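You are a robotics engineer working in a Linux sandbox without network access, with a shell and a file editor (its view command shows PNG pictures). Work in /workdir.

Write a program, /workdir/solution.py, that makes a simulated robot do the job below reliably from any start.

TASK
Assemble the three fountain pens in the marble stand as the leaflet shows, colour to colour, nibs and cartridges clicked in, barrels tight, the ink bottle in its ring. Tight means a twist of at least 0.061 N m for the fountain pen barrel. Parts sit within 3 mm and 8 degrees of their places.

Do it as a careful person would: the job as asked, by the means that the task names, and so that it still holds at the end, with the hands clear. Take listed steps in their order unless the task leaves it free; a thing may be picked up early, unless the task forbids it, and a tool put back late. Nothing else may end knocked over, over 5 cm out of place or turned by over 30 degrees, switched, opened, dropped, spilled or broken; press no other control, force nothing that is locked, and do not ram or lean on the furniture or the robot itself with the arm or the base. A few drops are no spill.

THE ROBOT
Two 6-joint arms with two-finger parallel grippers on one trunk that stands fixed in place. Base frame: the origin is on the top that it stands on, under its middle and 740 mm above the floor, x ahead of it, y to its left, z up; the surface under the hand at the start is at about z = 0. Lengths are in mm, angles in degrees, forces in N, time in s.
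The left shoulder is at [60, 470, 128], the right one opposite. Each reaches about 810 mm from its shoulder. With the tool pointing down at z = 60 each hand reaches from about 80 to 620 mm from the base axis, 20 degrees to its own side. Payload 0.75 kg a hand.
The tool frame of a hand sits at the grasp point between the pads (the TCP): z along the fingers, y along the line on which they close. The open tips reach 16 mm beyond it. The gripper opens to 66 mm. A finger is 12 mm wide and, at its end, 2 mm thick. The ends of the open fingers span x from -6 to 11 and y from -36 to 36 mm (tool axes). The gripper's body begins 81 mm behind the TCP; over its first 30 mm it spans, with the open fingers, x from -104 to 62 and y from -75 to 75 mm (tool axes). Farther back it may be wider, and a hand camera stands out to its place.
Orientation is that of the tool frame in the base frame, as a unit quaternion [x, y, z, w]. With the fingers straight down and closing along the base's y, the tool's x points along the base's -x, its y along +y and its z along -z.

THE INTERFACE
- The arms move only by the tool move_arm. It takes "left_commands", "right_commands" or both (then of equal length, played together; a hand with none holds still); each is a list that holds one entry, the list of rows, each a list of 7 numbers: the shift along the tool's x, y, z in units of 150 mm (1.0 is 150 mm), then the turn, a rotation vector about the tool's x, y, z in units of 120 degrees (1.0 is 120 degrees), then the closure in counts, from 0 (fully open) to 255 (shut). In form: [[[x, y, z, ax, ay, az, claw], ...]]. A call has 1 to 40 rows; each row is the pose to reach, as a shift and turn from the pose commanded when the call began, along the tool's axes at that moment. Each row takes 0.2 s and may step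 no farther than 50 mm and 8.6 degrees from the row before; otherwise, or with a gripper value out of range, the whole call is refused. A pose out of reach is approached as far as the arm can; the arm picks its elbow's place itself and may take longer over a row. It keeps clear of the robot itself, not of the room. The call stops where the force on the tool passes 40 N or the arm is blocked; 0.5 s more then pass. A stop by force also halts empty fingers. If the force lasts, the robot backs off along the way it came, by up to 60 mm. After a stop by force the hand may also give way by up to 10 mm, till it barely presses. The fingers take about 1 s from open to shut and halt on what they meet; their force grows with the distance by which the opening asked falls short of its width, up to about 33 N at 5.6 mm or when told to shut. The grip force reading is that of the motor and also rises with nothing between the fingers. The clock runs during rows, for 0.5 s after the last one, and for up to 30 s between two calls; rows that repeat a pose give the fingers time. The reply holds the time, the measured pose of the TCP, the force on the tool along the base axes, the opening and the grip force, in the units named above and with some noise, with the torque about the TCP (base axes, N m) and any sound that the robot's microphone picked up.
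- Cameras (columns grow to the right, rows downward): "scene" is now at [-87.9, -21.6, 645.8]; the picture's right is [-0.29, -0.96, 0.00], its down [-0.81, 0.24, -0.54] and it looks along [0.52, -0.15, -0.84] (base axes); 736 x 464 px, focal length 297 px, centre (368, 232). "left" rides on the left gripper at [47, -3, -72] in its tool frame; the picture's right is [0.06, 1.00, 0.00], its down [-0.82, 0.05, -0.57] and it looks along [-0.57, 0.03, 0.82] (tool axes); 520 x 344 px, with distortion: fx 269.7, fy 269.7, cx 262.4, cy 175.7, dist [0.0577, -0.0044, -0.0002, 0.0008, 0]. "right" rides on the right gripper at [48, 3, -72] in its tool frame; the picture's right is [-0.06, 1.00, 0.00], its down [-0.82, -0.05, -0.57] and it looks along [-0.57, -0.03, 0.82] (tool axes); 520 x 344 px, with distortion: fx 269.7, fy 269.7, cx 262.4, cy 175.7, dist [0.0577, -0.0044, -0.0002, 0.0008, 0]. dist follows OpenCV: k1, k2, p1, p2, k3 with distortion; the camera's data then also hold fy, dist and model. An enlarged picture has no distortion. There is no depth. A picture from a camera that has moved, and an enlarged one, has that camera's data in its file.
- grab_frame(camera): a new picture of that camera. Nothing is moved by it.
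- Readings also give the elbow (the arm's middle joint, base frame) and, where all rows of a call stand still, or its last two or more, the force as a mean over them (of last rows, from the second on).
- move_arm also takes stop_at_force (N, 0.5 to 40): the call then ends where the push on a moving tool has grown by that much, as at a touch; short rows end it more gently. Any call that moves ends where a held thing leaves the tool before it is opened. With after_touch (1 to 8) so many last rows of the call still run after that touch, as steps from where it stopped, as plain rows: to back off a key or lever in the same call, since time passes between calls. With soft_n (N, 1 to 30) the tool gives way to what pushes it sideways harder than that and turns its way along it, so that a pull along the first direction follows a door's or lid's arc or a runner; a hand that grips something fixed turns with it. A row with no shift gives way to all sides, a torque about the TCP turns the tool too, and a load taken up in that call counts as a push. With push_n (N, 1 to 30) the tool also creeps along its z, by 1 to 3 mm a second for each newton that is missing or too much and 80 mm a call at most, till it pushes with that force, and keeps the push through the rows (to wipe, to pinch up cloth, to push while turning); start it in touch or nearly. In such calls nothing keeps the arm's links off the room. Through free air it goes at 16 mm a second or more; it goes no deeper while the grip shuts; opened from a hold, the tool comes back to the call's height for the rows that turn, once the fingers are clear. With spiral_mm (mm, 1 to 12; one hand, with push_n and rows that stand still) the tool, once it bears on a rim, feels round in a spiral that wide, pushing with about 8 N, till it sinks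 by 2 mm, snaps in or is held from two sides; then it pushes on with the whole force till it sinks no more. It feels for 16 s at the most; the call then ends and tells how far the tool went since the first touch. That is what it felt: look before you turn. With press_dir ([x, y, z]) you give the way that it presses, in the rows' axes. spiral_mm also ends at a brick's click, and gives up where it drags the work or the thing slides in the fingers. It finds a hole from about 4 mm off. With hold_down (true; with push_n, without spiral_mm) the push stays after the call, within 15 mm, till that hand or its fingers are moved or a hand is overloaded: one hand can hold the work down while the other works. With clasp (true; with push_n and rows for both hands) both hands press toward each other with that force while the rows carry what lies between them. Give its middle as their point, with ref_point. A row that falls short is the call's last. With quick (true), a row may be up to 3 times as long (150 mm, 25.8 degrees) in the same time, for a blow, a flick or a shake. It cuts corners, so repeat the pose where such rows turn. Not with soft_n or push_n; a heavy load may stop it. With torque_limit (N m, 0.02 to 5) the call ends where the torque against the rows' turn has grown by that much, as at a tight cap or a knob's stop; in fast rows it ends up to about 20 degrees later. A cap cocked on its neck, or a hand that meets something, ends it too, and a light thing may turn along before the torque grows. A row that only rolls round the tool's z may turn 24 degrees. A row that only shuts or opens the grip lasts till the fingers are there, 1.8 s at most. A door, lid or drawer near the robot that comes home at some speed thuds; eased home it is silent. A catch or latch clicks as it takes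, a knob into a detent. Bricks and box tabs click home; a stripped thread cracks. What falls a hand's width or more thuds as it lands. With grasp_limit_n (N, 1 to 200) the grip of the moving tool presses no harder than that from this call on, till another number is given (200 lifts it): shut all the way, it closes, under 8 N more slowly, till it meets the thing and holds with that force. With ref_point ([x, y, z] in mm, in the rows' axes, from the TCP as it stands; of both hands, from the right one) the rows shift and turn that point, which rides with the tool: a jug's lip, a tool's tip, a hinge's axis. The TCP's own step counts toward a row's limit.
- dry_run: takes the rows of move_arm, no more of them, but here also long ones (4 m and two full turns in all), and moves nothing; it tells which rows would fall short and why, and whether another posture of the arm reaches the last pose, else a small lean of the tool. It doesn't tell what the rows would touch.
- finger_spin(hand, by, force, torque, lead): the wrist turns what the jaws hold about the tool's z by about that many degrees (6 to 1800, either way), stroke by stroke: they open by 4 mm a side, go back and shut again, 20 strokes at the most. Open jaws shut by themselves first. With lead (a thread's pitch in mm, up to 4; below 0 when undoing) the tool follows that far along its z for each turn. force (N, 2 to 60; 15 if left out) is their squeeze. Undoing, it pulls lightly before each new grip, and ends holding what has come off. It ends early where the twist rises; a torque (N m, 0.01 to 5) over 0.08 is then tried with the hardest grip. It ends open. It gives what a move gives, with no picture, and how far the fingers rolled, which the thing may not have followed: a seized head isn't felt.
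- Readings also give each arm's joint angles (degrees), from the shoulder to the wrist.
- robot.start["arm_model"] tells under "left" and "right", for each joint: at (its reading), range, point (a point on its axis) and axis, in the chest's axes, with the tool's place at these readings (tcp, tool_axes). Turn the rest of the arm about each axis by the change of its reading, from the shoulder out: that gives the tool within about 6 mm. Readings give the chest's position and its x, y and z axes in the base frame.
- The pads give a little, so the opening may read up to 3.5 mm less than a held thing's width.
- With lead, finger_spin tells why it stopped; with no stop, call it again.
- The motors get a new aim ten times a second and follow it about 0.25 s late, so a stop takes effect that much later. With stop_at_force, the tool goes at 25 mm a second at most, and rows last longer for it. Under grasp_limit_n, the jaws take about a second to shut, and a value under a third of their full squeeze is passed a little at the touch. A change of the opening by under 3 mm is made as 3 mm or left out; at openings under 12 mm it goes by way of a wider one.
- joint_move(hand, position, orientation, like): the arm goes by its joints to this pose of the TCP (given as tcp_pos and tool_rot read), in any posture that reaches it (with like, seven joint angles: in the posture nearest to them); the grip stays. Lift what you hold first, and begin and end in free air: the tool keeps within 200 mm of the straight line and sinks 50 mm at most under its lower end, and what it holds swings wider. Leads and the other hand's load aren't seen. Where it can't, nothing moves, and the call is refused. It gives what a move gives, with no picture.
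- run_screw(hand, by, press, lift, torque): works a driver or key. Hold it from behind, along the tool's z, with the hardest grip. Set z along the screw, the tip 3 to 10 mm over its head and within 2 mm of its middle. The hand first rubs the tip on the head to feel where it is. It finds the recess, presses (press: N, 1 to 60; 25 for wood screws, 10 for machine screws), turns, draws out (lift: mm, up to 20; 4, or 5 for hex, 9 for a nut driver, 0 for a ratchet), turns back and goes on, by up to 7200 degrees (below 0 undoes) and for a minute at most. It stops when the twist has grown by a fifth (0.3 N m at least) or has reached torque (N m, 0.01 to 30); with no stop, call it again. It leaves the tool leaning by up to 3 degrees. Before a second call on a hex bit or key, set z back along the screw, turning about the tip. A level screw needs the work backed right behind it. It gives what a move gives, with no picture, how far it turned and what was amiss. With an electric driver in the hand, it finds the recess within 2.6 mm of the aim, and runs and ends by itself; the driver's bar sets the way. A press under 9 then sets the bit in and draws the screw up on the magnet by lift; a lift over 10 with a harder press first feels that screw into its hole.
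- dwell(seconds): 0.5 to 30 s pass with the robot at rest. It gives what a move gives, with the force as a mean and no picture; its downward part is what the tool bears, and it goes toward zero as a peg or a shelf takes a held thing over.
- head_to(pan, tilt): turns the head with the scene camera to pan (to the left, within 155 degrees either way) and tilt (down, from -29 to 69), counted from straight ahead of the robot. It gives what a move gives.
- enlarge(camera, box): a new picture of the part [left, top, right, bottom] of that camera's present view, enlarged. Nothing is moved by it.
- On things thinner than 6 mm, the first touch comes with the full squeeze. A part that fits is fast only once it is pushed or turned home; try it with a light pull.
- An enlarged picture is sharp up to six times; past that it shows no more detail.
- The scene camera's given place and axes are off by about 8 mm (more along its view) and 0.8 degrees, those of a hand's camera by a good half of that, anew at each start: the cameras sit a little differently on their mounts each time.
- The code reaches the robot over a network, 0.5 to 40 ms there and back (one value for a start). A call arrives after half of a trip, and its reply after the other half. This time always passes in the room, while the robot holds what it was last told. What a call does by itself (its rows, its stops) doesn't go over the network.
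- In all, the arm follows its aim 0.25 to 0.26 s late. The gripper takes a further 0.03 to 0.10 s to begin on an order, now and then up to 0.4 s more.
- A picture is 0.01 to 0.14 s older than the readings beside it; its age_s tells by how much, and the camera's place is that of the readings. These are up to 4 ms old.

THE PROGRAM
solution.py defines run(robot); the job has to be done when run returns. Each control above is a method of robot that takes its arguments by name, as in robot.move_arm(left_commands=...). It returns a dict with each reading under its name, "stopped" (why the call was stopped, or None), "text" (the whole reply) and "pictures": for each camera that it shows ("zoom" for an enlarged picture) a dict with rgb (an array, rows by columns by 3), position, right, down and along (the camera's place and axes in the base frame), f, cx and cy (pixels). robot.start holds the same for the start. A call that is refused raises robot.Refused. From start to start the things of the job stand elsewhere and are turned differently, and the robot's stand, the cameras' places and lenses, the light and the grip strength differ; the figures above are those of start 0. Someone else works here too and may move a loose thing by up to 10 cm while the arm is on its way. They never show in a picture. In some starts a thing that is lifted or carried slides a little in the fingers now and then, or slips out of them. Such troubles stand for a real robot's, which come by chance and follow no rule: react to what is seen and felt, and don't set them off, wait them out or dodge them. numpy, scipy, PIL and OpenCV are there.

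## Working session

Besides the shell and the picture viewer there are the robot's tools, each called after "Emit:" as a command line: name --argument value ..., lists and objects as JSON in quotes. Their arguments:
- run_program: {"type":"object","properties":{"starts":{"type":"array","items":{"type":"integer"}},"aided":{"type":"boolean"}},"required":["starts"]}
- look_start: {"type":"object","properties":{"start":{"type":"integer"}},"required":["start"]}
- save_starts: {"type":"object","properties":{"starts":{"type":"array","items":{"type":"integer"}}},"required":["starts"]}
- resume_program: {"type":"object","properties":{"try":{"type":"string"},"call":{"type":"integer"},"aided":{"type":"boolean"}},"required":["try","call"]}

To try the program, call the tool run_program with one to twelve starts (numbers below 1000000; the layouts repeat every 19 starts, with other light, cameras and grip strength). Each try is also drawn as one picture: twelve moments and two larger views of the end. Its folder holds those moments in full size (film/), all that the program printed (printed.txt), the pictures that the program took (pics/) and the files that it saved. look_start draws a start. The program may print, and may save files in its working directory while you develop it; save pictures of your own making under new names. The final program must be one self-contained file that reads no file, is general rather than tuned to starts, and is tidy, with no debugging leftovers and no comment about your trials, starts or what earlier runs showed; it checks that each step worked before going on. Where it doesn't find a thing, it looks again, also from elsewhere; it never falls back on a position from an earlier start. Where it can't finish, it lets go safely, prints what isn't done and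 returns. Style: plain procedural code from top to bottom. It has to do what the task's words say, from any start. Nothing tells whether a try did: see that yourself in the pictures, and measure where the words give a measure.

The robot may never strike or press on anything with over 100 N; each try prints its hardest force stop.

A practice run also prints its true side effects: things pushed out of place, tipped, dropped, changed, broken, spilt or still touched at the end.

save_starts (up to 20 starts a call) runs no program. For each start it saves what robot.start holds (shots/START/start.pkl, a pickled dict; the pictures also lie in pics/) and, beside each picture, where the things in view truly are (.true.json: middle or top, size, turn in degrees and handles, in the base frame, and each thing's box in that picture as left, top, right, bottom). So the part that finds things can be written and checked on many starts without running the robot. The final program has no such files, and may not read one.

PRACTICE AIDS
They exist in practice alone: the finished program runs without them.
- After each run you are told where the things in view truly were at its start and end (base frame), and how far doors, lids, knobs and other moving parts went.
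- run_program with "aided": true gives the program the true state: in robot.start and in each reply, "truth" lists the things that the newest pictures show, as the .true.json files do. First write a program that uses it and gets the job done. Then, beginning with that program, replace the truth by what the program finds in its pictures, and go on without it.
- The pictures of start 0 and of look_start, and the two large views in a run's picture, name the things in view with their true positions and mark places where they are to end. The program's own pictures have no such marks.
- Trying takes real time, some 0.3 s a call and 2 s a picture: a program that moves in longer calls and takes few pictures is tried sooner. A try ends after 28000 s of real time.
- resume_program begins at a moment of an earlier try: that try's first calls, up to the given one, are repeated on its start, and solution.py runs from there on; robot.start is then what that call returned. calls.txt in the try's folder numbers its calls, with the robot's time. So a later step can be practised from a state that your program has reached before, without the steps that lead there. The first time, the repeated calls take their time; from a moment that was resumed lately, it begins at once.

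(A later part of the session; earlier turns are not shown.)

```bash
cd /workdir && cat src/j_work.py src/k_job.py
```

```text
# ---------------------------------------------------------------- taking a part

def go_and_see(cell, arm, part, grasp):
    """Goes to where the hand sees a part from 50 mm short of the grasp, and measures it."""
    set_jaws(cell, arm, gape_for(part) + (8 if lies(part) else 18))
    travel(cell, arm, grasp @ shift(z=-50))
    look(cell, arm, part, (8, 8, 3, 2, 2, 30 if part['kind'] == 'cap' else 1))


def close_in(cell, arm, part, grasp_of):
    """Brings the open fingers around a part, with a close look on the way."""
    set_jaws(cell, arm, gape_for(part))
    travel(cell, arm, grasp_of() @ shift(z=-42))
    move(cell, arm, grasp_of() @ shift(z=-24), 8)
    look(cell, arm, part, (1.5, 1.5, 1.5, 1.5, 1.5, 3 if part['kind'] == 'cap' else 0.5))
    move(cell, arm, grasp_of() @ shift(z=-15), 5)
    if creep(cell, arm, grasp_of(), 15 * grasp_of()[:3, 2]) > 4:
        part['blocked'].append(grasp_of()[:3, 1])
        raise Setback('something is in the way of the fingers')


def shut_on(cell, arm, part, force):
    if not part['width'] - 3.5 < set_jaws(cell, arm, 0, grasp_limit_n=force) < part['width'] + 3.5:
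        raise Setback('the fingers did not close on it')


def plan_grasp(cell, part, arms):
    plan = choose_grasp(cell, part, arms, obstacles(cell, part))[1]
    if plan is None:
        cell['missing'] = part
        raise Setback('the fingers cannot get at it')
    return plan


def fetch(cell, part):
    """Takes a part and lifts it clear."""
    arm, around, tilt = plan_grasp(cell, part, cell['arms'])
    make_ready(cell, arm)
    go_and_see(cell, arm, part, grasp_pose(part, around, tilt))
    _, around, tilt = plan_grasp(cell, part, [arm])
    close_in(cell, arm, part, lambda: grasp_pose(part, around, tilt))
    grasp, lift = grasp_pose(part, around, tilt), lift_of(part)
    off = apply(inv(tool_pose(cell, arm)), grasp[:3, 3])
    shut_on(cell, arm, part, 200)
    part.update(grip=shift(off[0], 0, off[2]) @ inv(grasp) @ part['pose'], on=None, sunk=0, sought=[], blocked=[], fumbles=0)
    arm['load'] = part
    move(cell, arm, shift(z=lift) @ tool_pose(cell, arm), 5)


def let_go(cell, arm):
    """Takes off the push, opens the fingers and draws them back."""
    part = arm['load']
    relax(cell, arm)
    part['pose'], part['grip'], arm['load'] = tool_pose(cell, arm) @ part['grip'], None, None
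    set_jaws(cell, arm, part['width'] + 14)
    move(cell, arm, tool_pose(cell, arm) @ shift(z=-35), 7)


def set_down(cell, arm):
    """Sets the load on a free spot of the table, turned so that it is easy to take from there to its seat."""
    part, solids, balls = arm['load'], obstacles(cell), hand_balls(arm['load']['width'] + 14)
    held = tool_pose(cell, arm) @ part['grip']
    ends = apply(held, [(0, 0, 0), (0, 0, part['length'])])
    resting = shift(*-ends.mean(0)[:2], part['radius'] * np.sin(np.radians(lean_of(held))) - ends[:, 2].min()) @ held
    spots = [(min(gaps(np.array([x, y, 20]), solids[1:]), 90) - np.hypot(x - 250, y) / 20, shift(x, y)) for x in range(80, 441, 30) for y in range(-330, 331, 30)]
    best = np.inf, None
    for (room, spot), yaw in product(distinct(spots, 45)[:10], range(0, 360, 30)):
        pose = spot @ turn(z=yaw) @ resting
        tool = pose @ inv(part['grip'])
        cost = burden(arm, [shift(z=5) @ tool, shift(z=40) @ tool], balls, solids) + 8 * ramp(room, 70, 30)
        if cost < best[0] and best[0] > 12:
            cost += min(choose_grasp(cell, {**part, 'pose': pose}, cell['arms'], solids)[0], 2 * OUT_OF_REACH)
            best = min(best, (cost, tool), key=lambda entry: entry[0])
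    if best[1] is None:
        raise Setback('there is no room to set it down')
    travel(cell, arm, shift(z=30) @ best[1])
    creep(cell, arm, shift(z=-4) @ best[1], np.array([0, 0, -34]))
    cell['missing'] = part
    let_go(cell, arm)


# ---------------------------------------------------------------- putting a part in

def view_of(cell, arm, target, pose):
    """How much of a target's outline the camera sees from a tool pose; what lies near the load's lower end counts most."""
    frame = {'f': HAND_F, 'centre': HAND_CENTRE, 'rgb': np.empty((344, 520, 0))}
    seen = inv(pose @ arm['mount']) @ target['pose']
    marks = in_picture(frame, outline(above(target['shape'], target['sunk']), seen, in_the_way(cell, arm, pose, target)), seen, False)
    mouth = apply(seat_of(cell, arm['load']), (0, 0, arm['load']['entry']))
    return marks['weight'] @ (0.2 + (norm(apply(target['pose'], marks['point']) - mouth, axis=1) < 40))


def side_view(cell, arm, target, hover):
    """A pose beside the hovering one, and no farther from it than need be, from which the camera sees the target well."""
    balls, solids = hand_balls(opening(cell, arm), arm['load']), obstacles(cell)
    least_gap, best = min(5, clearance(arm, [hover], balls, solids).min() - 1), (0, hover)
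    for radius, yaw in [(0, 0), *product((16, 26, 50, 80), range(0, 360, 45))]:
        pose = turn(z=yaw) @ shift(radius, 0, 4) @ turn(z=-yaw) @ hover
        if (radius < 50 or best[0] < 90) and reserve(arm, pose) > 2 and clearance(arm, straight(hover, pose, 15), balls, solids).min() > least_gap:
            best = max(best, (view_of(cell, arm, target, pose) / (1 + radius / 150), pose), key=lambda entry: entry[0])
    return best[1]


def look_at_target(cell, arm, target, touched):
    """Measures what is to take the load. A pen that the load has touched may hang on it; it is then to go down with it."""
    look(cell, arm, target, (4, 4, 2, 1, 1, 2), [shift(z=11) @ target['pose']] * (touched and target is not cell['stand']))
    rise = target['pose'][2, 3] - target['seat'][0]
    if rise > 6:
        put_thing(cell, target, shift(z=-rise) @ target['pose'])


def off_seat(cell, arm, seat):
    """Where the load's lower end is, along the seat's axes."""
    return (inv(seat) @ tool_pose(cell, arm) @ arm['load']['grip'])[:3, 3]


def is_down(cell, arm, seat):
    """Whether the load is past the rim of what takes it, and has not slid off beside it."""
    x, y, z = off_seat(cell, arm, seat)
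    return arm['load']['fast'] or np.hypot(x, y) < 6.5 and z < arm['load']['down']


def lower(cell, arm, seat, start):
    """Lowers the load from a height over its seat with a light push, and wriggles it where it catches on a rim."""
    grip = arm['load']['grip']
    move(cell, arm, seat @ shift(z=start) @ inv(grip), 5)
    creep(cell, arm, seat @ shift(z=-3) @ inv(grip), -(start + 3) * seat[:3, 2], grip[:3, 3])
    for angle in (8, 16, 8):
        if not is_down(cell, arm, seat):
            play(cell, arm, [arm['aim'] @ turn(z=angle * share) for share in (0.5, 1, 0.5, 0, -0.5, -1, -0.5, 0)])


def push(cell, arm, seat, force):
    """Pushes the load straight toward its seat."""
    grip = arm['load']['grip']
    press(cell, arm, seat @ shift(z=off_seat(cell, arm, seat)[2]) @ inv(grip), grip[:3, 3], -force * seat[:3, 2])


def click_in(cell, arm, seat):
    """Pushes harder and harder until the load is heard to snap in."""
    for force in (8, 12, 16, 20, 25):
        if not arm['load']['fast']:
            push(cell, arm, seat, force)
    if not arm['load']['fast']:
        raise Setback('it did not click in')


def is_in(cell, part):
    """Whether a part has clicked in or, if it is not one that clicks, was last seen in its seat."""
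    if part['fast'] or part['kind'] in CLICKING or part['grip'] is not None:
        return part['fast']
    off = inv(seat_of(cell, part)) @ part['pose']
    return norm(off[:2, 3]) < 8 and abs(off[2, 3]) < (7 if part['kind'] == 'barrel' else 4) and lean_of(off) < 8


def put_in(cell, arm):
    """Carries the load to its seat and puts it in. Where it lands on a rim, lifts it, looks and aims again."""
    part, target = arm['load'], target_of(cell, arm['load'])
    put_thing(cell, target, upright(target['pose'], target['seat'][0], target['length']))
    cost, yaw = best_turn(arm, part, part['grip'], seat_of(cell, part), obstacles(cell))
    if cost == np.inf or part['fumbles'] > 2:
        set_down(cell, arm)
        raise Setback('it has to be taken anew')
    top = start = part['entry'] + 13
    for count, (ahead, aside) in enumerate(((0, 0), (0, 0), (-1, 0), (0, 1), (0, -1), (1, 0))):
        if count and view_of(cell, arm, target, tool_pose(cell, arm)) < 25:
            move(cell, arm, shift(z=top - start) @ tool_pose(cell, arm), 5)
            start = top
        if start == top:
            travel(cell, arm, side_view(cell, arm, target, seat_of(cell, part) @ turn(z=yaw) @ shift(z=top) @ inv(part['grip'])))
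        look_at_target(cell, arm, target, count > 0)
        look_at_load(cell, arm)
        seat = shift(*tool_pose(cell, arm)[:2, :2] @ (ahead, aside)) @ seat_of(cell, part) @ turn(z=yaw)
        if min(reserve(arm, shift(z=z) @ seat @ inv(part['grip'])) for z in (0, start)) < -4:
            raise Setback('held as it is, it cannot be brought to its seat')
        lower(cell, arm, seat, start)
        if is_down(cell, arm, seat):
            break
        start = off_seat(cell, arm, seat)[2] + 9
        relax(cell, arm)
        move(cell, arm, shift(z=9) @ tool_pose(cell, arm), 3)
    else:
        raise Setback(f'it stuck {start - 9:.0f} mm above its seat')
    if part['kind'] in CLICKING:
        click_in(cell, arm, seat)
    part.update(on=target, sunk=part['seat'][1])
    let_go(cell, arm)
    look(cell, arm, part, (2, 2, 3, 1, 1, 3))
    if not is_in(cell, part):
        raise Setback('it is not down on its seat')


# ---------------------------------------------------------------- screwing a barrel on

TIGHT, WRIST_FRICTION = 0.061, 0.045  # N m
THREAD = 1080  # degrees from the thread's start to its end, at 1 mm a turn


def choose_stroke(cell, barrel):
    """The hand, tilt and clockwise angles of a long stroke round the barrel, as nearly from above as the arms reach."""
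    balls, solids, best = hand_balls(barrel['width'] + 12), obstacles(cell, barrel), (0, None)
    for tilt, arm in product((0, -8, -16, -28, 28), cell['arms']):
        poses = [grasp_pose(barrel, -angle, tilt) for angle in range(0, 360, 5)]
        free = [min(reserve(arm, pose), reserve(arm, pose @ shift(z=-50)) + 6) > 10 for pose in poses] & (clearance(arm, poses, balls, solids).min(1) > 4)
        for first in range(72):
            count = np.r_[np.roll(free, -first)[:61], False].argmin()
            worth = count * (1 - abs(tilt) / 50) * (0.4 if tilt > 0 else 1) * (1.3 if arm is cell['arm'] else 1)
            if count > 10 and worth > best[0]:
                best = worth, (arm, tilt, 5 * np.arange(first, first + count))
    return best[1]


def twist(cell, arm, path):
    """Turns the hand along a path. Gives the torque that it then holds about its own axis, in N m:
    the mean of the reading and of what the wrist's lag behind its command tells."""
    follow(cell, arm, path)
    lag = np.radians(joints(arm, arm['aim'])[5] - present_joints(cell, arm)[5])
    return (STIFFNESS[5] * lag - tool_pose(cell, arm)[:3, 2] @ cell['now'][arm['name'] + '_torque']) / 2


def stroke(cell, arm, barrel, path):
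    """Turns a held barrel along a path in steps of 5 degrees, two at a time near the thread's end, and tells whether it has
    come tight: past that end the wrist then holds, at four steps, the torque asked on top of its own friction."""
    done, high = 0, 0
    while done < len(path) and high < 4:
        piece = path[done:done + (2 if barrel['turned'] > THREAD - 45 else 8)]
        torque = twist(cell, arm, piece)
        done += len(piece)
        barrel['turned'] += 5 * len(piece)
        high += torque > TIGHT + WRIST_FRICTION and barrel['turned'] > THREAD
    return high == 4


def tighten(cell, barrel):
    """Turns a barrel, stroke by stroke, until it is tight, and checks that it has gone all the way down."""
    put_thing(cell, barrel, upright(barrel['pose'], barrel['pose'][2, 3], barrel['length'] / 2))
    plan = choose_stroke(cell, barrel)
    if plan is None:
        raise Setback('no hand can turn it')
    arm, tilt, angles = plan
    make_ready(cell, arm)
    go_and_see(cell, arm, barrel, grasp_pose(barrel, -angles[0], tilt))
    close_in(cell, arm, barrel, lambda: grasp_pose(barrel, -angles[0], tilt))
    for turned in range(0, 1900, angles[-1] - angles[0]):
        path = [shift(z=-min(THREAD, turned + angle - angles[0]) / 360) @ grasp_pose(barrel, -angle, tilt) for angle in angles]
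        shut_on(cell, arm, barrel, 28)
        barrel['fast'] = True
        tight = stroke(cell, arm, barrel, path)
        set_jaws(cell, arm, barrel['width'] + 12)
        if tight:
            break
        follow(cell, arm, path[::-1])
        move(cell, arm, path[0])
    relax(cell, arm)
    move(cell, arm, tool_pose(cell, arm) @ shift(z=-40), 7)
    look(cell, arm, barrel, (2, 2, 3, 1, 1, 1))
    if not tight or barrel['pose'][2, 3] > barrel['seat'][0] + 5:
        raise Setback('it did not come tight at the end of its thread')


# ---------------------------------------------------------------- the job

def new_cell(robot):
    start = robot.start
    parts = [new_thing(kind, colour) for kind in ('cap', 'nib', 'cartridge', 'barrel') for colour in COLOURS] + [new_thing('bottle', BLACK)]
    stand, leaflet = new_thing('stand', shape=stand_shape(), fast=True), new_thing('leaflet')
    return {'robot': robot, 'now': start, 'first_pictures': start['pictures'], 'arms': [new_arm(name, start) for name in ('left', 'right')], 'arm': None,
            'stand': stand, 'leaflet': leaflet, 'parts': parts, 'things': [stand, leaflet, *parts], 'pens': {}, 'missing': None, 'upset': False,
            'cast': {camera: colour_cast(shot) for camera, shot in start['pictures'].items()}}


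def back_off(cell, arm):
    """Gets a hand, and its load, away from whatever it was working on."""
    part, tool = arm['load'], tool_pose(cell, arm)
    arm['tried'] += [tool] * (arm is cell['arm'])
    if part and not holds(cell, arm):
        part.update(pose=shift(*tool[:2, 3]), grip=None, on=None, sunk=0)
        cell['missing'], arm['load'] = part, None
    elif part and part['fast']:
        let_go(cell, arm)
    elif part:
        part.update(on=None, sunk=0, fumbles=part['fumbles'] + 1)
    with suppress(Setback):
        relax(cell, arm)
        if arm['load']:
            move(cell, arm, shift(z=np.clip(145 - (tool @ part['grip'])[2, 3], 0, 60)) @ tool, 7)
        elif tool[2, 3] < 220:
            set_jaws(cell, arm, max(opening(cell, arm) + 8, 26))
            move(cell, arm, tool_pose(cell, arm) @ shift(z=-45), 7)
    jump(cell, arm, resting_aim(cell, arm))


def persist(cell, name, step, *arguments):
    """Does a step, and after a setback backs off and does what remains of it. Tells whether it got done."""
    for arm in cell['arms']:
        arm['tried'] = []
    for _ in range(10):
        try:
            if cell['upset']:
                command(cell, 'dwell', seconds=1)
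                for arm in cell['arms']:
                    back_off(cell, arm)
                cell['upset'] = False
            step(cell, *arguments)
            return True
        except (Setback, cell['robot'].Refused, np.linalg.LinAlgError, cv2.error) as setback:
            print(f'{name}: {setback}')
            cell['upset'] = True
    return False


def assemble(cell, part):
    if part['pose'] is None or cell['missing']:
        find_again(cell, cell['missing'] or part)
    if not is_in(cell, part):
        if part['grip'] is None:
            fetch(cell, part)
        put_in(cell, cell['arm'])
    target = target_of(cell, part)
    part.update(on=target, sunk=part['seat'][1])
    if part['kind'] == 'barrel':
        tighten(cell, part)
    if part['kind'] == 'cap':
        cell['pens'][part['colour']] = part
    if part['kind'] in CLICKING:
        rise = part['seat'][0] - target['seat'][0]
        target.update(shape=joined([target['shape'], placed(part['shape'], shift(z=rise))]), length=rise + part['length'])
        cell['things'] = [thing for thing in cell['things'] if thing is not part]
    part['fast'] = True


def clear_hands(cell):
    """Sets down what a hand still holds, and takes both hands away."""
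    for arm in cell['arms']:
        if arm['load']:
            set_down(cell, arm)
        park(cell, arm)
    cell['missing'] = None


def run(robot):
    cell, undone = new_cell(robot), []
    found = persist(cell, 'looking round', find_everything)
    for part in cell['parts']:
        if not found or any(other['colour'] == part['colour'] for other in undone):
            undone.append(part)
        elif not persist(cell, name_of(part), assemble, part):
            undone.append(part)
            persist(cell, 'clearing the hands', clear_hands)
    persist(cell, 'clearing the hands', clear_hands)
    print('Not done: ' + ', '.join(map(name_of, undone)) if undone else 'The three pens and the bottle are in the stand.')
```

```bash
cd /workdir && cat src/a_geometry.py src/b_shapes.py src/c_fit.py
```

```text
"""Assembles three fountain pens in the marble stand and sets the ink bottle in its ring.

Things are found with the head camera and measured with the hand cameras, by fitting
the outline of a known shape to the edges in a picture. Lengths are in mm, angles in
degrees, and poses are 4 x 4 matrices. A part's origin is the middle of its lower end.
"""
from contextlib import suppress
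from itertools import combinations, product

import cv2
import numpy as np
from numpy.linalg import inv, norm
from scipy.optimize import least_squares
from scipy.spatial.transform import Rotation


class Setback(Exception):
    """A step did not work and has to be tried again."""


# ---------------------------------------------------------------- poses

def shift(x=0.0, y=0.0, z=0.0):
    pose = np.eye(4)
    pose[:3, 3] = x, y, z
    return pose


def turn(x=0.0, y=0.0, z=0.0):
    pose = np.eye(4)
    pose[:3, :3] = cv2.Rodrigues(np.radians(np.array([x, y, z], float)))[0]
    return pose


def to_twist(pose):
    """A pose as six numbers: its shift and its rotation vector."""
    return np.r_[pose[:3, 3], Rotation.from_matrix(pose[:3, :3]).as_rotvec(degrees=True)]


def from_twist(twist):
    return shift(*twist[:3]) @ turn(*twist[3:])


def apply(pose, points):
    return np.asarray(points, float) @ pose[:3, :3].T + pose[:3, 3]


def unit(vectors):
    return vectors / np.maximum(norm(vectors, axis=-1, keepdims=True), 1e-9)


def turn_between(a, b):
    """The shortest turn that takes direction a to direction b."""
    axis = np.cross(a, b)
    return turn(*unit(axis) * np.degrees(np.arctan2(norm(axis), np.dot(a, b))))


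def lean_of(pose):
    return np.degrees(np.arccos(np.clip(pose[2, 2], -1, 1)))


def heading_of(vector):
    return np.degrees(np.arctan2(vector[1], vector[0]))


def upright(pose, height, pivot=0.0):
    """A pose set straight at a height, by a turn about a point on its axis."""
    return shift(*apply(pose, (0, 0, pivot))[:2], height) @ turn(z=heading_of(pose[:3, 0]))


def ramp(x, low, high):
    return np.clip((x - low) / (high - low), 0, 1)


# ---------------------------------------------------------------- shapes
# A shape has triangles, which hide what lies behind them, and short pieces of edge:
# point, direction, the two faces' normals, their materials, mark, length.
# An edge with a mark shows even where it is not part of the silhouette.

RED, BLUE, YELLOW, BRASS, MARBLE, BLACK, WHITE, PLAIN = range(8)
COLOURS = {RED: 'red', BLUE: 'blue', YELLOW: 'yellow'}


def lathe(profile, sides=72, creases=(), ribs=False):
    """A turned or six-sided solid. Profile rows: radius, height, material up to the next row."""
    def ring(radius, height, count):
        angle = (np.arange(count + 1) + 0.5) * 2 * np.pi / count
        radius = radius / np.cos(np.pi / count) if count == 6 else radius
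        return np.c_[radius * np.cos(angle), radius * np.sin(angle), np.full(count + 1, height)]

    def add(a, b, normal1, normal2, material1, material2, mark):
        length = norm(b[0] - a[0])
        pieces = max(1, round(length))
        rest = np.tile([material1, material2, mark, length / pieces], (sides, 1))
        for along in (np.arange(pieces) + 0.5) / pieces:
            edges.append(np.c_[a + (b - a) * along, (b - a) / length, normal1, normal2, rest])

    edges, triangles, before = [], [], None
    angle = (np.arange(sides) + 1.0) * 2 * np.pi / sides
    for i, ((r0, z0, material), (r1, z1, _)) in enumerate(zip(profile, profile[1:])):
        normal = unit(np.c_[(z1 - z0) * np.cos(angle), (z1 - z0) * np.sin(angle), np.full(sides, r0 - r1)])
        low, high = ring(r0, z0, sides), ring(r1, z1, sides)
        if before and r0 > 0:
            add(low[:-1], low[1:], before[0], normal, before[1], material, before[1] != material or i in creases)
        if z1 != z0 and min(r0, r1) > 0:
            add(low[:-1], high[:-1], np.roll(normal, 1, 0), normal, material, material, ribs and z1 > z0)
        low, high = ring(r0, z0, min(sides, 18)), ring(r1, z1, min(sides, 18))
        triangles += [np.stack([low[:-1], low[1:], high[1:]], 1), np.stack([low[:-1], high[1:], high[:-1]], 1)]
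        before = normal, material
    return {'edges': np.vstack(edges), 'triangles': np.vstack(triangles)}


def loft(low, high, material):
    """A solid between two rectangles, each given as x from, x to, y from, y to, z."""
    corners = np.array([p for a, b, c, d, z in (low, high) for p in ((a, c, z), (b, c, z), (b, d, z), (a, d, z))], float)
    faces = [(3, 2, 1, 0), (4, 5, 6, 7)] + [(i, (i + 1) % 4, (i + 1) % 4 + 4, i + 4) for i in range(4)]
    normals, edges = {}, []
    for face in faces:
        for i in range(4):
            normals[face[i - 1], face[i]] = unit(np.cross(corners[face[2]] - corners[face[0]], corners[face[3]] - corners[face[1]]))
    for (i, j), normal in normals.items():
        if i < j:
            side = corners[j] - corners[i]
            pieces = max(1, round(norm(side)))
            edges += [[*(corners[i] + side * along), *unit(side), *normal, *normals[j, i], material, material, 0, norm(side) / pieces]
                      for along in (np.arange(pieces) + 0.5) / pieces]
    return {'edges': np.array(edges), 'triangles': corners[[t for a, b, c, d in faces for t in ((a, b, c), (a, c, d))]]}


def placed(shape, pose):
    edges = shape['edges'].copy()
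    edges[:, :3] = apply(pose, edges[:, :3])
    for k in (3, 6, 9):
        edges[:, k:k + 3] = edges[:, k:k + 3] @ pose[:3, :3].T
    return {'edges': edges, 'triangles': apply(pose, shape['triangles'])}


def above(shape, height):
    return {**shape, 'edges': shape['edges'][shape['edges'][:, 2] >= height]}


def joined(shapes):
    return {key: np.vstack([shape[key] for shape in shapes]) for key in ('edges', 'triangles')}


SLAB_TOP = 24.05
SOCKETS = {RED: (-80.2, 5.87), BLUE: (-28.2, 5.87), YELLOW: (23.8, 5.87)}
RING = (81.9, 0.0)

# hold: where the fingers take a part, and width: how thick it is there. home and seat: the height of its lower end at
# first and at last, and how deep it then sits in something. entry: how far above its seat it meets what takes it,
# and down: how near to its seat a light push brings it once it is past the rim.
PARTS = {'cap': {'length': 58, 'middle': 29, 'radius': 9.5, 'hold': 43, 'width': 16.4, 'home': (0, 0), 'seat': (24, 24), 'entry': 24, 'down': 3.5},
         'nib': {'length': 64, 'middle': 46, 'radius': 7.7, 'hold': 52, 'width': 15, 'home': (12, 42), 'seat': (40, 42), 'entry': 42, 'down': 7},
         'cartridge': {'length': 38, 'middle': 19, 'radius': 3.6, 'hold': 31, 'width': 7.2, 'home': (18, 14), 'seat': (92, 12), 'entry': 12, 'down': 5.3},
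         'barrel': {'length': 77, 'middle': 39, 'radius': 7.7, 'hold': 54, 'width': 15.3, 'home': (18, 14), 'seat': (92, 0), 'entry': 38, 'down': 7},
         'bottle': {'length': 53, 'middle': 30, 'radius': 22, 'hold': 46, 'width': 26.4, 'home': (0, 0), 'seat': (24, 8), 'entry': 8, 'down': 3.5}}
CLICKING = ('nib', 'cartridge')


def stand_shape():
    top = SLAB_TOP
    socket = lathe([(13, top, MARBLE), (12.02, top, BRASS), (12.02, 48, BRASS), (10.44, 48, BRASS), (8.62, 46, BRASS), (8.62, top, BRASS)], 6, (2, 3))
    ring = lathe([(27, top, MARBLE), (25.82, top, BRASS), (25.82, 32.07, BRASS), (22.71, 32.07, BRASS), (22.71, top, MARBLE), (21.7, top, MARBLE)])
    pieces = [loft((-117.2, 117.2, -41.55, 41.55, 2.7), (-117.2, 117.2, -41.55, 41.55, top), MARBLE), placed(ring, shift(*RING))]
    for colour, (x, y) in SOCKETS.items():
        dot = lathe([(8, top + 0.2, MARBLE), (6.95, top + 0.2, colour), (0, top + 0.2, colour)], 36)
        pieces += [placed(socket, shift(x, y)), placed(dot, shift(x, -26.17))]
    return joined(pieces)


def part_shape(kind, c):
    if kind == 'cap':
        return joined([lathe([(0, 0, c), (6.65, 0, c), (8.23, 1.4, c), (8.23, 58, c), (6.5, 58, c)], 6, (3,), True),
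                       lathe([(7.3, 58, c), (6.95, 58, c), (5.93, 57, c), (5.93, 40, c)], creases=(1, 2))])
    if kind == 'nib':
        return lathe([(0, 19.8, BLACK), (4.36, 19.8, BLACK), (5.57, 42.2, c), (7.78, 42.2, c), (7.36, 52, c), (5.57, 52, BLACK),
                      (5.57, 62.7, BLACK), (4.85, 64, BLACK), (4.02, 63.2, c), (4.02, 52, c)], creases=(4, 7))
    if kind == 'cartridge':
        return lathe([(0, 0, c), (2.3, 0, c), (3.69, 3.2, c), (3.69, 30.95, WHITE), (3.69, 34.95, c), (3.69, 35.9, c), (3, 38, c), (0, 38, c)], creases=(6,))
    if kind == 'barrel':
        return lathe([(5.8, 0, c), (7.77, 0, BRASS), (7.77, 3, c), (7.69, 51, c), (6.7, 73, c), (4.9, 77, c), (0, 77, c)], creases=(5,))
    return lathe([(0, 0, PLAIN), (20.5, 0, PLAIN), (22, 1.5, PLAIN), (22.3, 9.6, WHITE), (22.3, 27.7, BLACK), (20.55, 31.5, BLACK), (18.6, 35, BLACK),
                  (13.45, 39, BLACK), (13.45, 51.7, BLACK), (12.1, 53, BLACK), (0, 53, BLACK)])


def finger_section(z):
    """A finger's cut at a tool z: x from, x to, and from how far to how far behind its pad."""
    tip, root = np.array([-1.14, 8.63, -0.11, 2.22]), np.array([-17.48, 17.91, 4.51, 22.38])
    return tip + (root - tip) * (15.94 - z) / 45.94


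def finger_shape(width):
    """Both fingers in the tool frame. Only their front part has edges to measure."""
    def finger(z):
        a, b, c, d = finger_section(z)
        return (a, b, width / 2 + c, width / 2 + d, z), (a, b, -width / 2 - d, -width / 2 - c, z)

    return above(joined([loft(root, tip, BLACK) for root, tip in zip(finger(-65), finger(15.94))]), -25)


def new_thing(kind, colour=None, **facts):
    """sunk is how deep a thing sits in something, on what it moves with, fast whether it is to stay there, grip its pose
    in the hand that holds it, sought where it was looked for in vain, and blocked along which lines the fingers found no room."""
    thing = {'kind': kind, 'colour': colour, 'shape': None, 'length': 0, 'seat': (0, 0), 'pose': None, 'sunk': 0, 'on': None,
             'fast': False, 'grip': None, 'sought': [], 'blocked': [], 'fumbles': 0, 'turned': 0}
    if kind in PARTS:
        thing.update(PARTS[kind], shape=part_shape(kind, colour), sunk=PARTS[kind]['home'][1])
    return {**thing, **facts}


def lies(part):
    return lean_of(part['pose']) > 30


def name_of(thing):
    return f"{COLOURS.get(thing['colour'], '')} {thing['kind']}".strip()


def put_thing(cell, thing, pose):
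    """Gives a thing a new pose; what sits on it goes along."""
    for other in cell['things']:
        if other['on'] is thing:
            put_thing(cell, other, pose @ inv(thing['pose']) @ other['pose'])
    thing['pose'] = pose


def seen_at(cell, thing, pose):
    """Gives a thing the pose in which it was seen; a holder that it stands in has moved with it."""
    if thing['on'] and thing['on']['kind'] == 'holder':
        put_thing(cell, thing['on'], shift(*(pose - thing['pose'])[:3, 3]) @ thing['on']['pose'])
    put_thing(cell, thing, pose)


def target_of(cell, part):
    return cell['stand'] if part['kind'] in ('cap', 'bottle') else cell['pens'][part['colour']]


def seat_of(cell, part):
    """The pose in which a part is to end, but for its turn."""
    target = target_of(cell, part)
    place = SOCKETS.get(part['colour'], RING) if target is cell['stand'] else (0, 0)
    return target['pose'] @ shift(*place, part['seat'][0] - target['seat'][0])


# ---------------------------------------------------------------- fitting shapes to pictures

NOTHING = np.zeros((0, 3, 3))
WOOD = np.array([0.24, 0.32, 4.8])
STAGES = ((3, False), (2, False), (1, False), (0.6, False), (0.3, True), (0.2, True))
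SHARP_STAGES = ((1, True), (0.6, True), (0.4, True), (0.3, True), (0.2, True))


def tones(rgb):
    """Red over green, green over blue, and brightness, as logarithms."""
    log = np.log(cv2.GaussianBlur(rgb.astype(np.float32), (0, 0), 1.0) + 10)
    return np.dstack([log[..., 0] - log[..., 1], log[..., 1] - log[..., 2], log.mean(2)])


def colour_cast(shot):
    """How far a camera and the light shift the tones, told from the wooden top."""
    values = tones(shot['rgb']).reshape(-1, 3)
    wood = values[(np.abs(values - WOOD) < [0.15, 0.18, 0.6]).all(1)]
    return np.median(wood, axis=0) - WOOD if len(wood) > 1000 else np.zeros(3)


def prepare(shot, cast):
    """A picture, with a map for each material of how much every pixel looks like it."""
    rgb = shot['rgb'].astype(np.float32)
    a, b, light = np.moveaxis(tones(rgb) - cast, -1, 0)
    maps = [ramp(a - 0.7 * np.maximum(b, 0), 0.1, 0.55),
            ramp(-b - 0.3 * a, -0.1, 0.3),
            ramp(b - np.maximum(a - 0.3, 0), 0.4, 0.95),
            ramp(b, 0.1, 0.5),
            ramp(np.hypot(a - 0.03, b - 0.03), 0.35, 0.1),
            ramp(np.hypot(a, b), 0.35, 0.15) * ramp(light, 4.6, 4.0),
            ramp(np.hypot(a - 0.05, b - 0.05), 0.4, 0.15) * ramp(light, 3.9, 4.4)]
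    return {'f': shot['f'], 'centre': np.array([shot['cx'], shot['cy']]) - 0.5, 'pose': camera_of(shot),
            'rgb': cv2.GaussianBlur(rgb, (0, 0), 0.7), 'maps': np.stack(maps).astype(np.float32)}


def camera_of(shot):
    u, _, v = np.linalg.svd(np.array([shot['right'], shot['down'], shot['along']]).T)
    pose = shift(*shot['position'])
    pose[:3, :3] = u @ v
    return pose


def pixels(picture, points):
    return points[..., :2] / points[..., 2:] * picture['f'] + picture['centre']


def sample(image, where):
    where = where.astype(np.float32)
    return cv2.remap(image, where[..., 0], where[..., 1], cv2.INTER_LINEAR, borderMode=cv2.BORDER_REPLICATE)


def hidden(points, triangles):
    """Which points lie behind one of the triangles, seen from the origin."""
    a, b, c = triangles.transpose(1, 0, 2)
    volume = (np.cross(a, b) * c).sum(1)
    a, b, c, volume = (v[volume < -1e-6] for v in (a, b, c, volume))
    u, v, w = points @ np.cross(a, b).T, points @ np.cross(b, c).T, points @ np.cross(c, a).T
    return ((u < 0) & (v < 0) & (w < 0) & ((u + v + w) * 0.994 < volume)).any(1)


def chosen(table, keep):
    return {key: column[keep] for key, column in table.items()}


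def outline(shape, pose, blockers):
    """The edge points that a camera at the origin sees of a shape."""
    edges = shape['edges']
    ray = unit(inv(pose)[:3, 3] - edges[:, :3])
    facing1, facing2 = (ray * edges[:, 6:9]).sum(1), (ray * edges[:, 9:12]).sum(1)
    rim = (facing1 > 0) != (facing2 > 0)
    keep = rim | ((edges[:, 14] > 0) & (np.minimum(facing1, facing2) > 0.08))
    edges, ray, rim, first = edges[keep], ray[keep], rim[keep], facing1[keep] > 0
    outward = np.where(rim[:, None], edges[:, 6:9] + edges[:, 9:12], np.cross(edges[:, 6:9], edges[:, 3:6]))
    side = np.cross(ray, edges[:, 3:6])
    seen_length = norm(side, axis=1)
    side = unit(side * np.sign((side * outward).sum(1))[:, None]) @ pose[:3, :3].T
    points = apply(pose, edges[:, :3])
    triangles = np.vstack([apply(pose, shape['triangles']), blockers])
    visible = (points[:, 2] > 20) & (seen_length > 0.15) & ~hidden(points + 0.3 * side * rim[:, None], triangles)
    return chosen({'point': edges[:, :3], 'normal': unit(side[:, :2]), 'weight': edges[:, 15] * seen_length, 'index': np.flatnonzero(keep),
                   'inner': np.where(first, edges[:, 12], edges[:, 13]).astype(int),
                   'outer': np.where(rim, -1, edges[:, 13]).astype(int)}, visible)


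def in_picture(picture, marks, pose, by_material):
    where = pixels(picture, apply(pose, marks['point']))
    keep = ((where > 4) & (where < np.array(picture['rgb'].shape[1::-1]) - 5)).all(1)
    if by_material:
        keep &= (marks['inner'] != marks['outer']) & (marks['inner'] != PLAIN)
    return chosen({**marks, 'pixel': where}, keep)


def edge_strength(picture, marks, reach, fine):
    """How much of an edge there is along each mark's normal, in half pixels out to reach."""
    steps = np.arange(-2 * reach - 3, 2 * reach + 4) / 2
    where = marks['pixel'][:, None] + steps[None, :, None] * marks['normal'][:, None]
    if fine:
        tangent = (marks['normal'][:, ::-1] * [1, -1])[:, None]
        colour = sum(sample(picture['rgb'], where + k * tangent) for k in (-1.5, 0, 1.5)) / 3
        change = colour[:, 4:-2] - colour[:, 2:-4]
        level = np.median(colour.mean(2), axis=1, keepdims=True) + 30
        return 6 * np.sqrt(0.3 * change.mean(2) ** 2 + 2 * change.var(2)) / level
    strength = np.zeros((len(where), 4 * reach + 1), np.float32)
    for material in range(PLAIN):
        sign = ((marks['inner'] == material) * 1.0 - (marks['outer'] == material)) / np.where(marks['outer'] >= 0, 2, 1)
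        if sign.any():
            likeness = sample(picture['maps'][material], where[sign != 0])
            strength[sign != 0] += (likeness[:, :-6] - likeness[:, 6:]) * sign[sign != 0, None]
    return strength


def find_edges(picture, marks, reach, fine):
    """Adds to the marks where the nearest clear edge lies, and how clear it is."""
    strength = edge_strength(picture, marks, reach, fine)
    steps = np.arange(-2 * reach, 2 * reach + 1) / 2
    peak = np.zeros(strength.shape, bool)
    peak[:, 1:-1] = (strength[:, 1:-1] >= strength[:, :-2]) & (strength[:, 1:-1] > strength[:, 2:])
    score = np.where(peak, np.minimum(strength, 0.7) * np.exp(-0.7 * (steps / reach) ** 2), 0)
    rows, best = np.arange(len(score)), np.clip(score.argmax(1), 1, len(steps) - 2)
    a, b, c = (strength[rows, best + k] for k in (-1, 0, 1))
    offset = steps[best] + 0.5 * np.clip(0.5 * (a - c) / np.minimum(a - 2 * b + c, -1e-6), -0.5, 0.5)
    return {**marks, 'aim': (marks['pixel'] * marks['normal']).sum(1) + offset, 'clear': ramp(score[rows, best], 0.07, 0.3)}


def misfit(picture, marks, pose):
    """The marks' distances from their edges, and how a twist of the pose changes them."""
    points = apply(pose, marks['point'])
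    normal, depth = marks['normal'], points[:, 2:]
    slope = np.c_[normal, -(normal * points[:, :2] / depth).sum(1)] * picture['f'] / depth @ pose[:3, :3]
    return marks['aim'] - (pixels(picture, points) * normal).sum(1), np.c_[slope, np.radians(np.cross(marks['point'], slope))]


def colour_score(picture, marks, offsets, stride):
    """How well the marks' materials end at their edges, for each offset in the picture."""
    score = np.zeros(len(offsets))
    for material in set(marks['inner']) - {PLAIN}:
        some = chosen(marks, (marks['inner'] == material) & (marks['outer'] != material))
        if len(some['point']):
            where, across = some['pixel'][:, None] + offsets, max(2, stride) * some['normal'][:, None]
            score += some['weight'] @ (sample(picture['maps'][material], where - across) - sample(picture['maps'][material], where + across))
    return score / max(marks['weight'] @ ((marks['inner'] != PLAIN) & (marks['outer'] != marks['inner'])), 1)


def edge_score(picture, marks, offsets, stride):
    """How well the marks lie along edges of any kind, for each offset in the picture."""
    log = np.log(picture['rgb'] + 30)
    log -= 0.6 * log.mean(2, keepdims=True)
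    dx, dy = cv2.Sobel(log, -1, 1, 0), cv2.Sobel(log, -1, 0, 1)
    tensor = cv2.GaussianBlur(np.dstack([(dx * dx - dy * dy).sum(2), 2 * (dx * dy).sum(2)]), (0, 0), 0.6 * stride) * stride
    x, y = marks['normal'].T
    along = (sample(tensor, marks['pixel'][:, None] + offsets) * np.c_[x * x - y * y, 2 * x * y][:, None]).sum(2)
    return marks['weight'] @ (along / (np.abs(along) + 0.1)) / marks['weight'].sum()


def slide_onto(picture, shape, pose, blockers, reach, by_edges=False):
    """Slides a shape across the picture, by up to reach pixels, to where it fits best. Also gives how well."""
    marks = in_picture(picture, outline(shape, pose, blockers), pose, not by_edges)
    if len(marks['point']) < 10:
        return pose, 0.0
    stride = max(1.5, reach / 22)
    steps = np.arange(-reach, reach + 1, stride)
    offsets = np.stack(np.meshgrid(steps, steps), -1).reshape(-1, 2)
    marks = chosen(marks, slice(None, None, 1 + len(marks['point']) // 400))
    score = colour_score(picture, marks, offsets, stride)
    if by_edges:
        score = 0.3 * score + edge_score(picture, marks, offsets, stride)
    middle = apply(pose, marks['point'].mean(0))
    middle = middle / middle[2]
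    best = (score * (1 - 0.15 * (norm(offsets, axis=1) / reach) ** 2)).argmax()
    return turn_between(middle, middle + np.r_[offsets[best] / picture['f'], 0]) @ pose, score[best]


def colours_agree(picture, shape, pose, blockers):
    """Whether a shape's coloured faces do not plainly show another part's colour. Glare makes them grey."""
    marks = in_picture(picture, outline(shape, pose, blockers), pose, False)
    marks = chosen(marks, marks['inner'] <= YELLOW)
    if len(set(marks['inner'])) != 1:
        return True
    inside = (marks['pixel'] - 0.8 * picture['f'] / norm(pose[:3, 3]) * marks['normal'])[None]
    shares = [sample(picture['maps'][colour], inside).mean() for colour in COLOURS]
    return max(shares) < 0.3 or np.argmax(shares) == marks['inner'][0]


def fit(views, expected, spread, start, stages=STAGES):
    """Fits one pose, in the camera's frame, to views of (picture, shape, blockers).

    spread is the covariance of the twist from the expected pose. Returns the pose, its
    covariance, and the share and length of the outline that lies on edges.
    """
    pose, prior = start, inv(spread)
    information, on_edge, length = prior, 0.0, 0.0
    for reach_mm, fine in stages:
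        found = []
        for picture, shape, blockers in views:
            marks = in_picture(picture, outline(shape, pose, blockers), pose, not fine)
            if len(marks['point']):
                depth = np.median(apply(pose, marks['point'])[:, 2])
                reach = max(2 if fine else 3, round(reach_mm * picture['f'] / depth))
                found.append((picture, find_edges(picture, marks, reach, fine), reach))
        for tolerance in (0.6, 0.4, 0.3, 0.25):
            information, pull, on_edge, length = prior.copy(), -prior @ to_twist(inv(expected) @ pose), 0.0, 0.0
            for picture, marks, reach in found:
                miss, slope = misfit(picture, marks, pose)
                scale = max(0.5, reach * tolerance)
                weight = 0.25 * marks['clear'] * marks['weight'] / (scale + miss ** 2 / scale) ** 2
                information += slope.T @ (slope * weight[:, None])
                pull += slope.T @ (weight * miss)
                on_edge += marks['weight'] @ ((np.abs(miss) < max(1.0, 0.35 * reach)) & (marks['clear'] > 0.3))
                length += marks['weight'].sum()
            pose = pose @ from_twist(np.linalg.solve(information, pull))
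    return {'pose': pose, 'spread': inv(information), 'match': on_edge / max(length, 1e-6), 'length': length}
```

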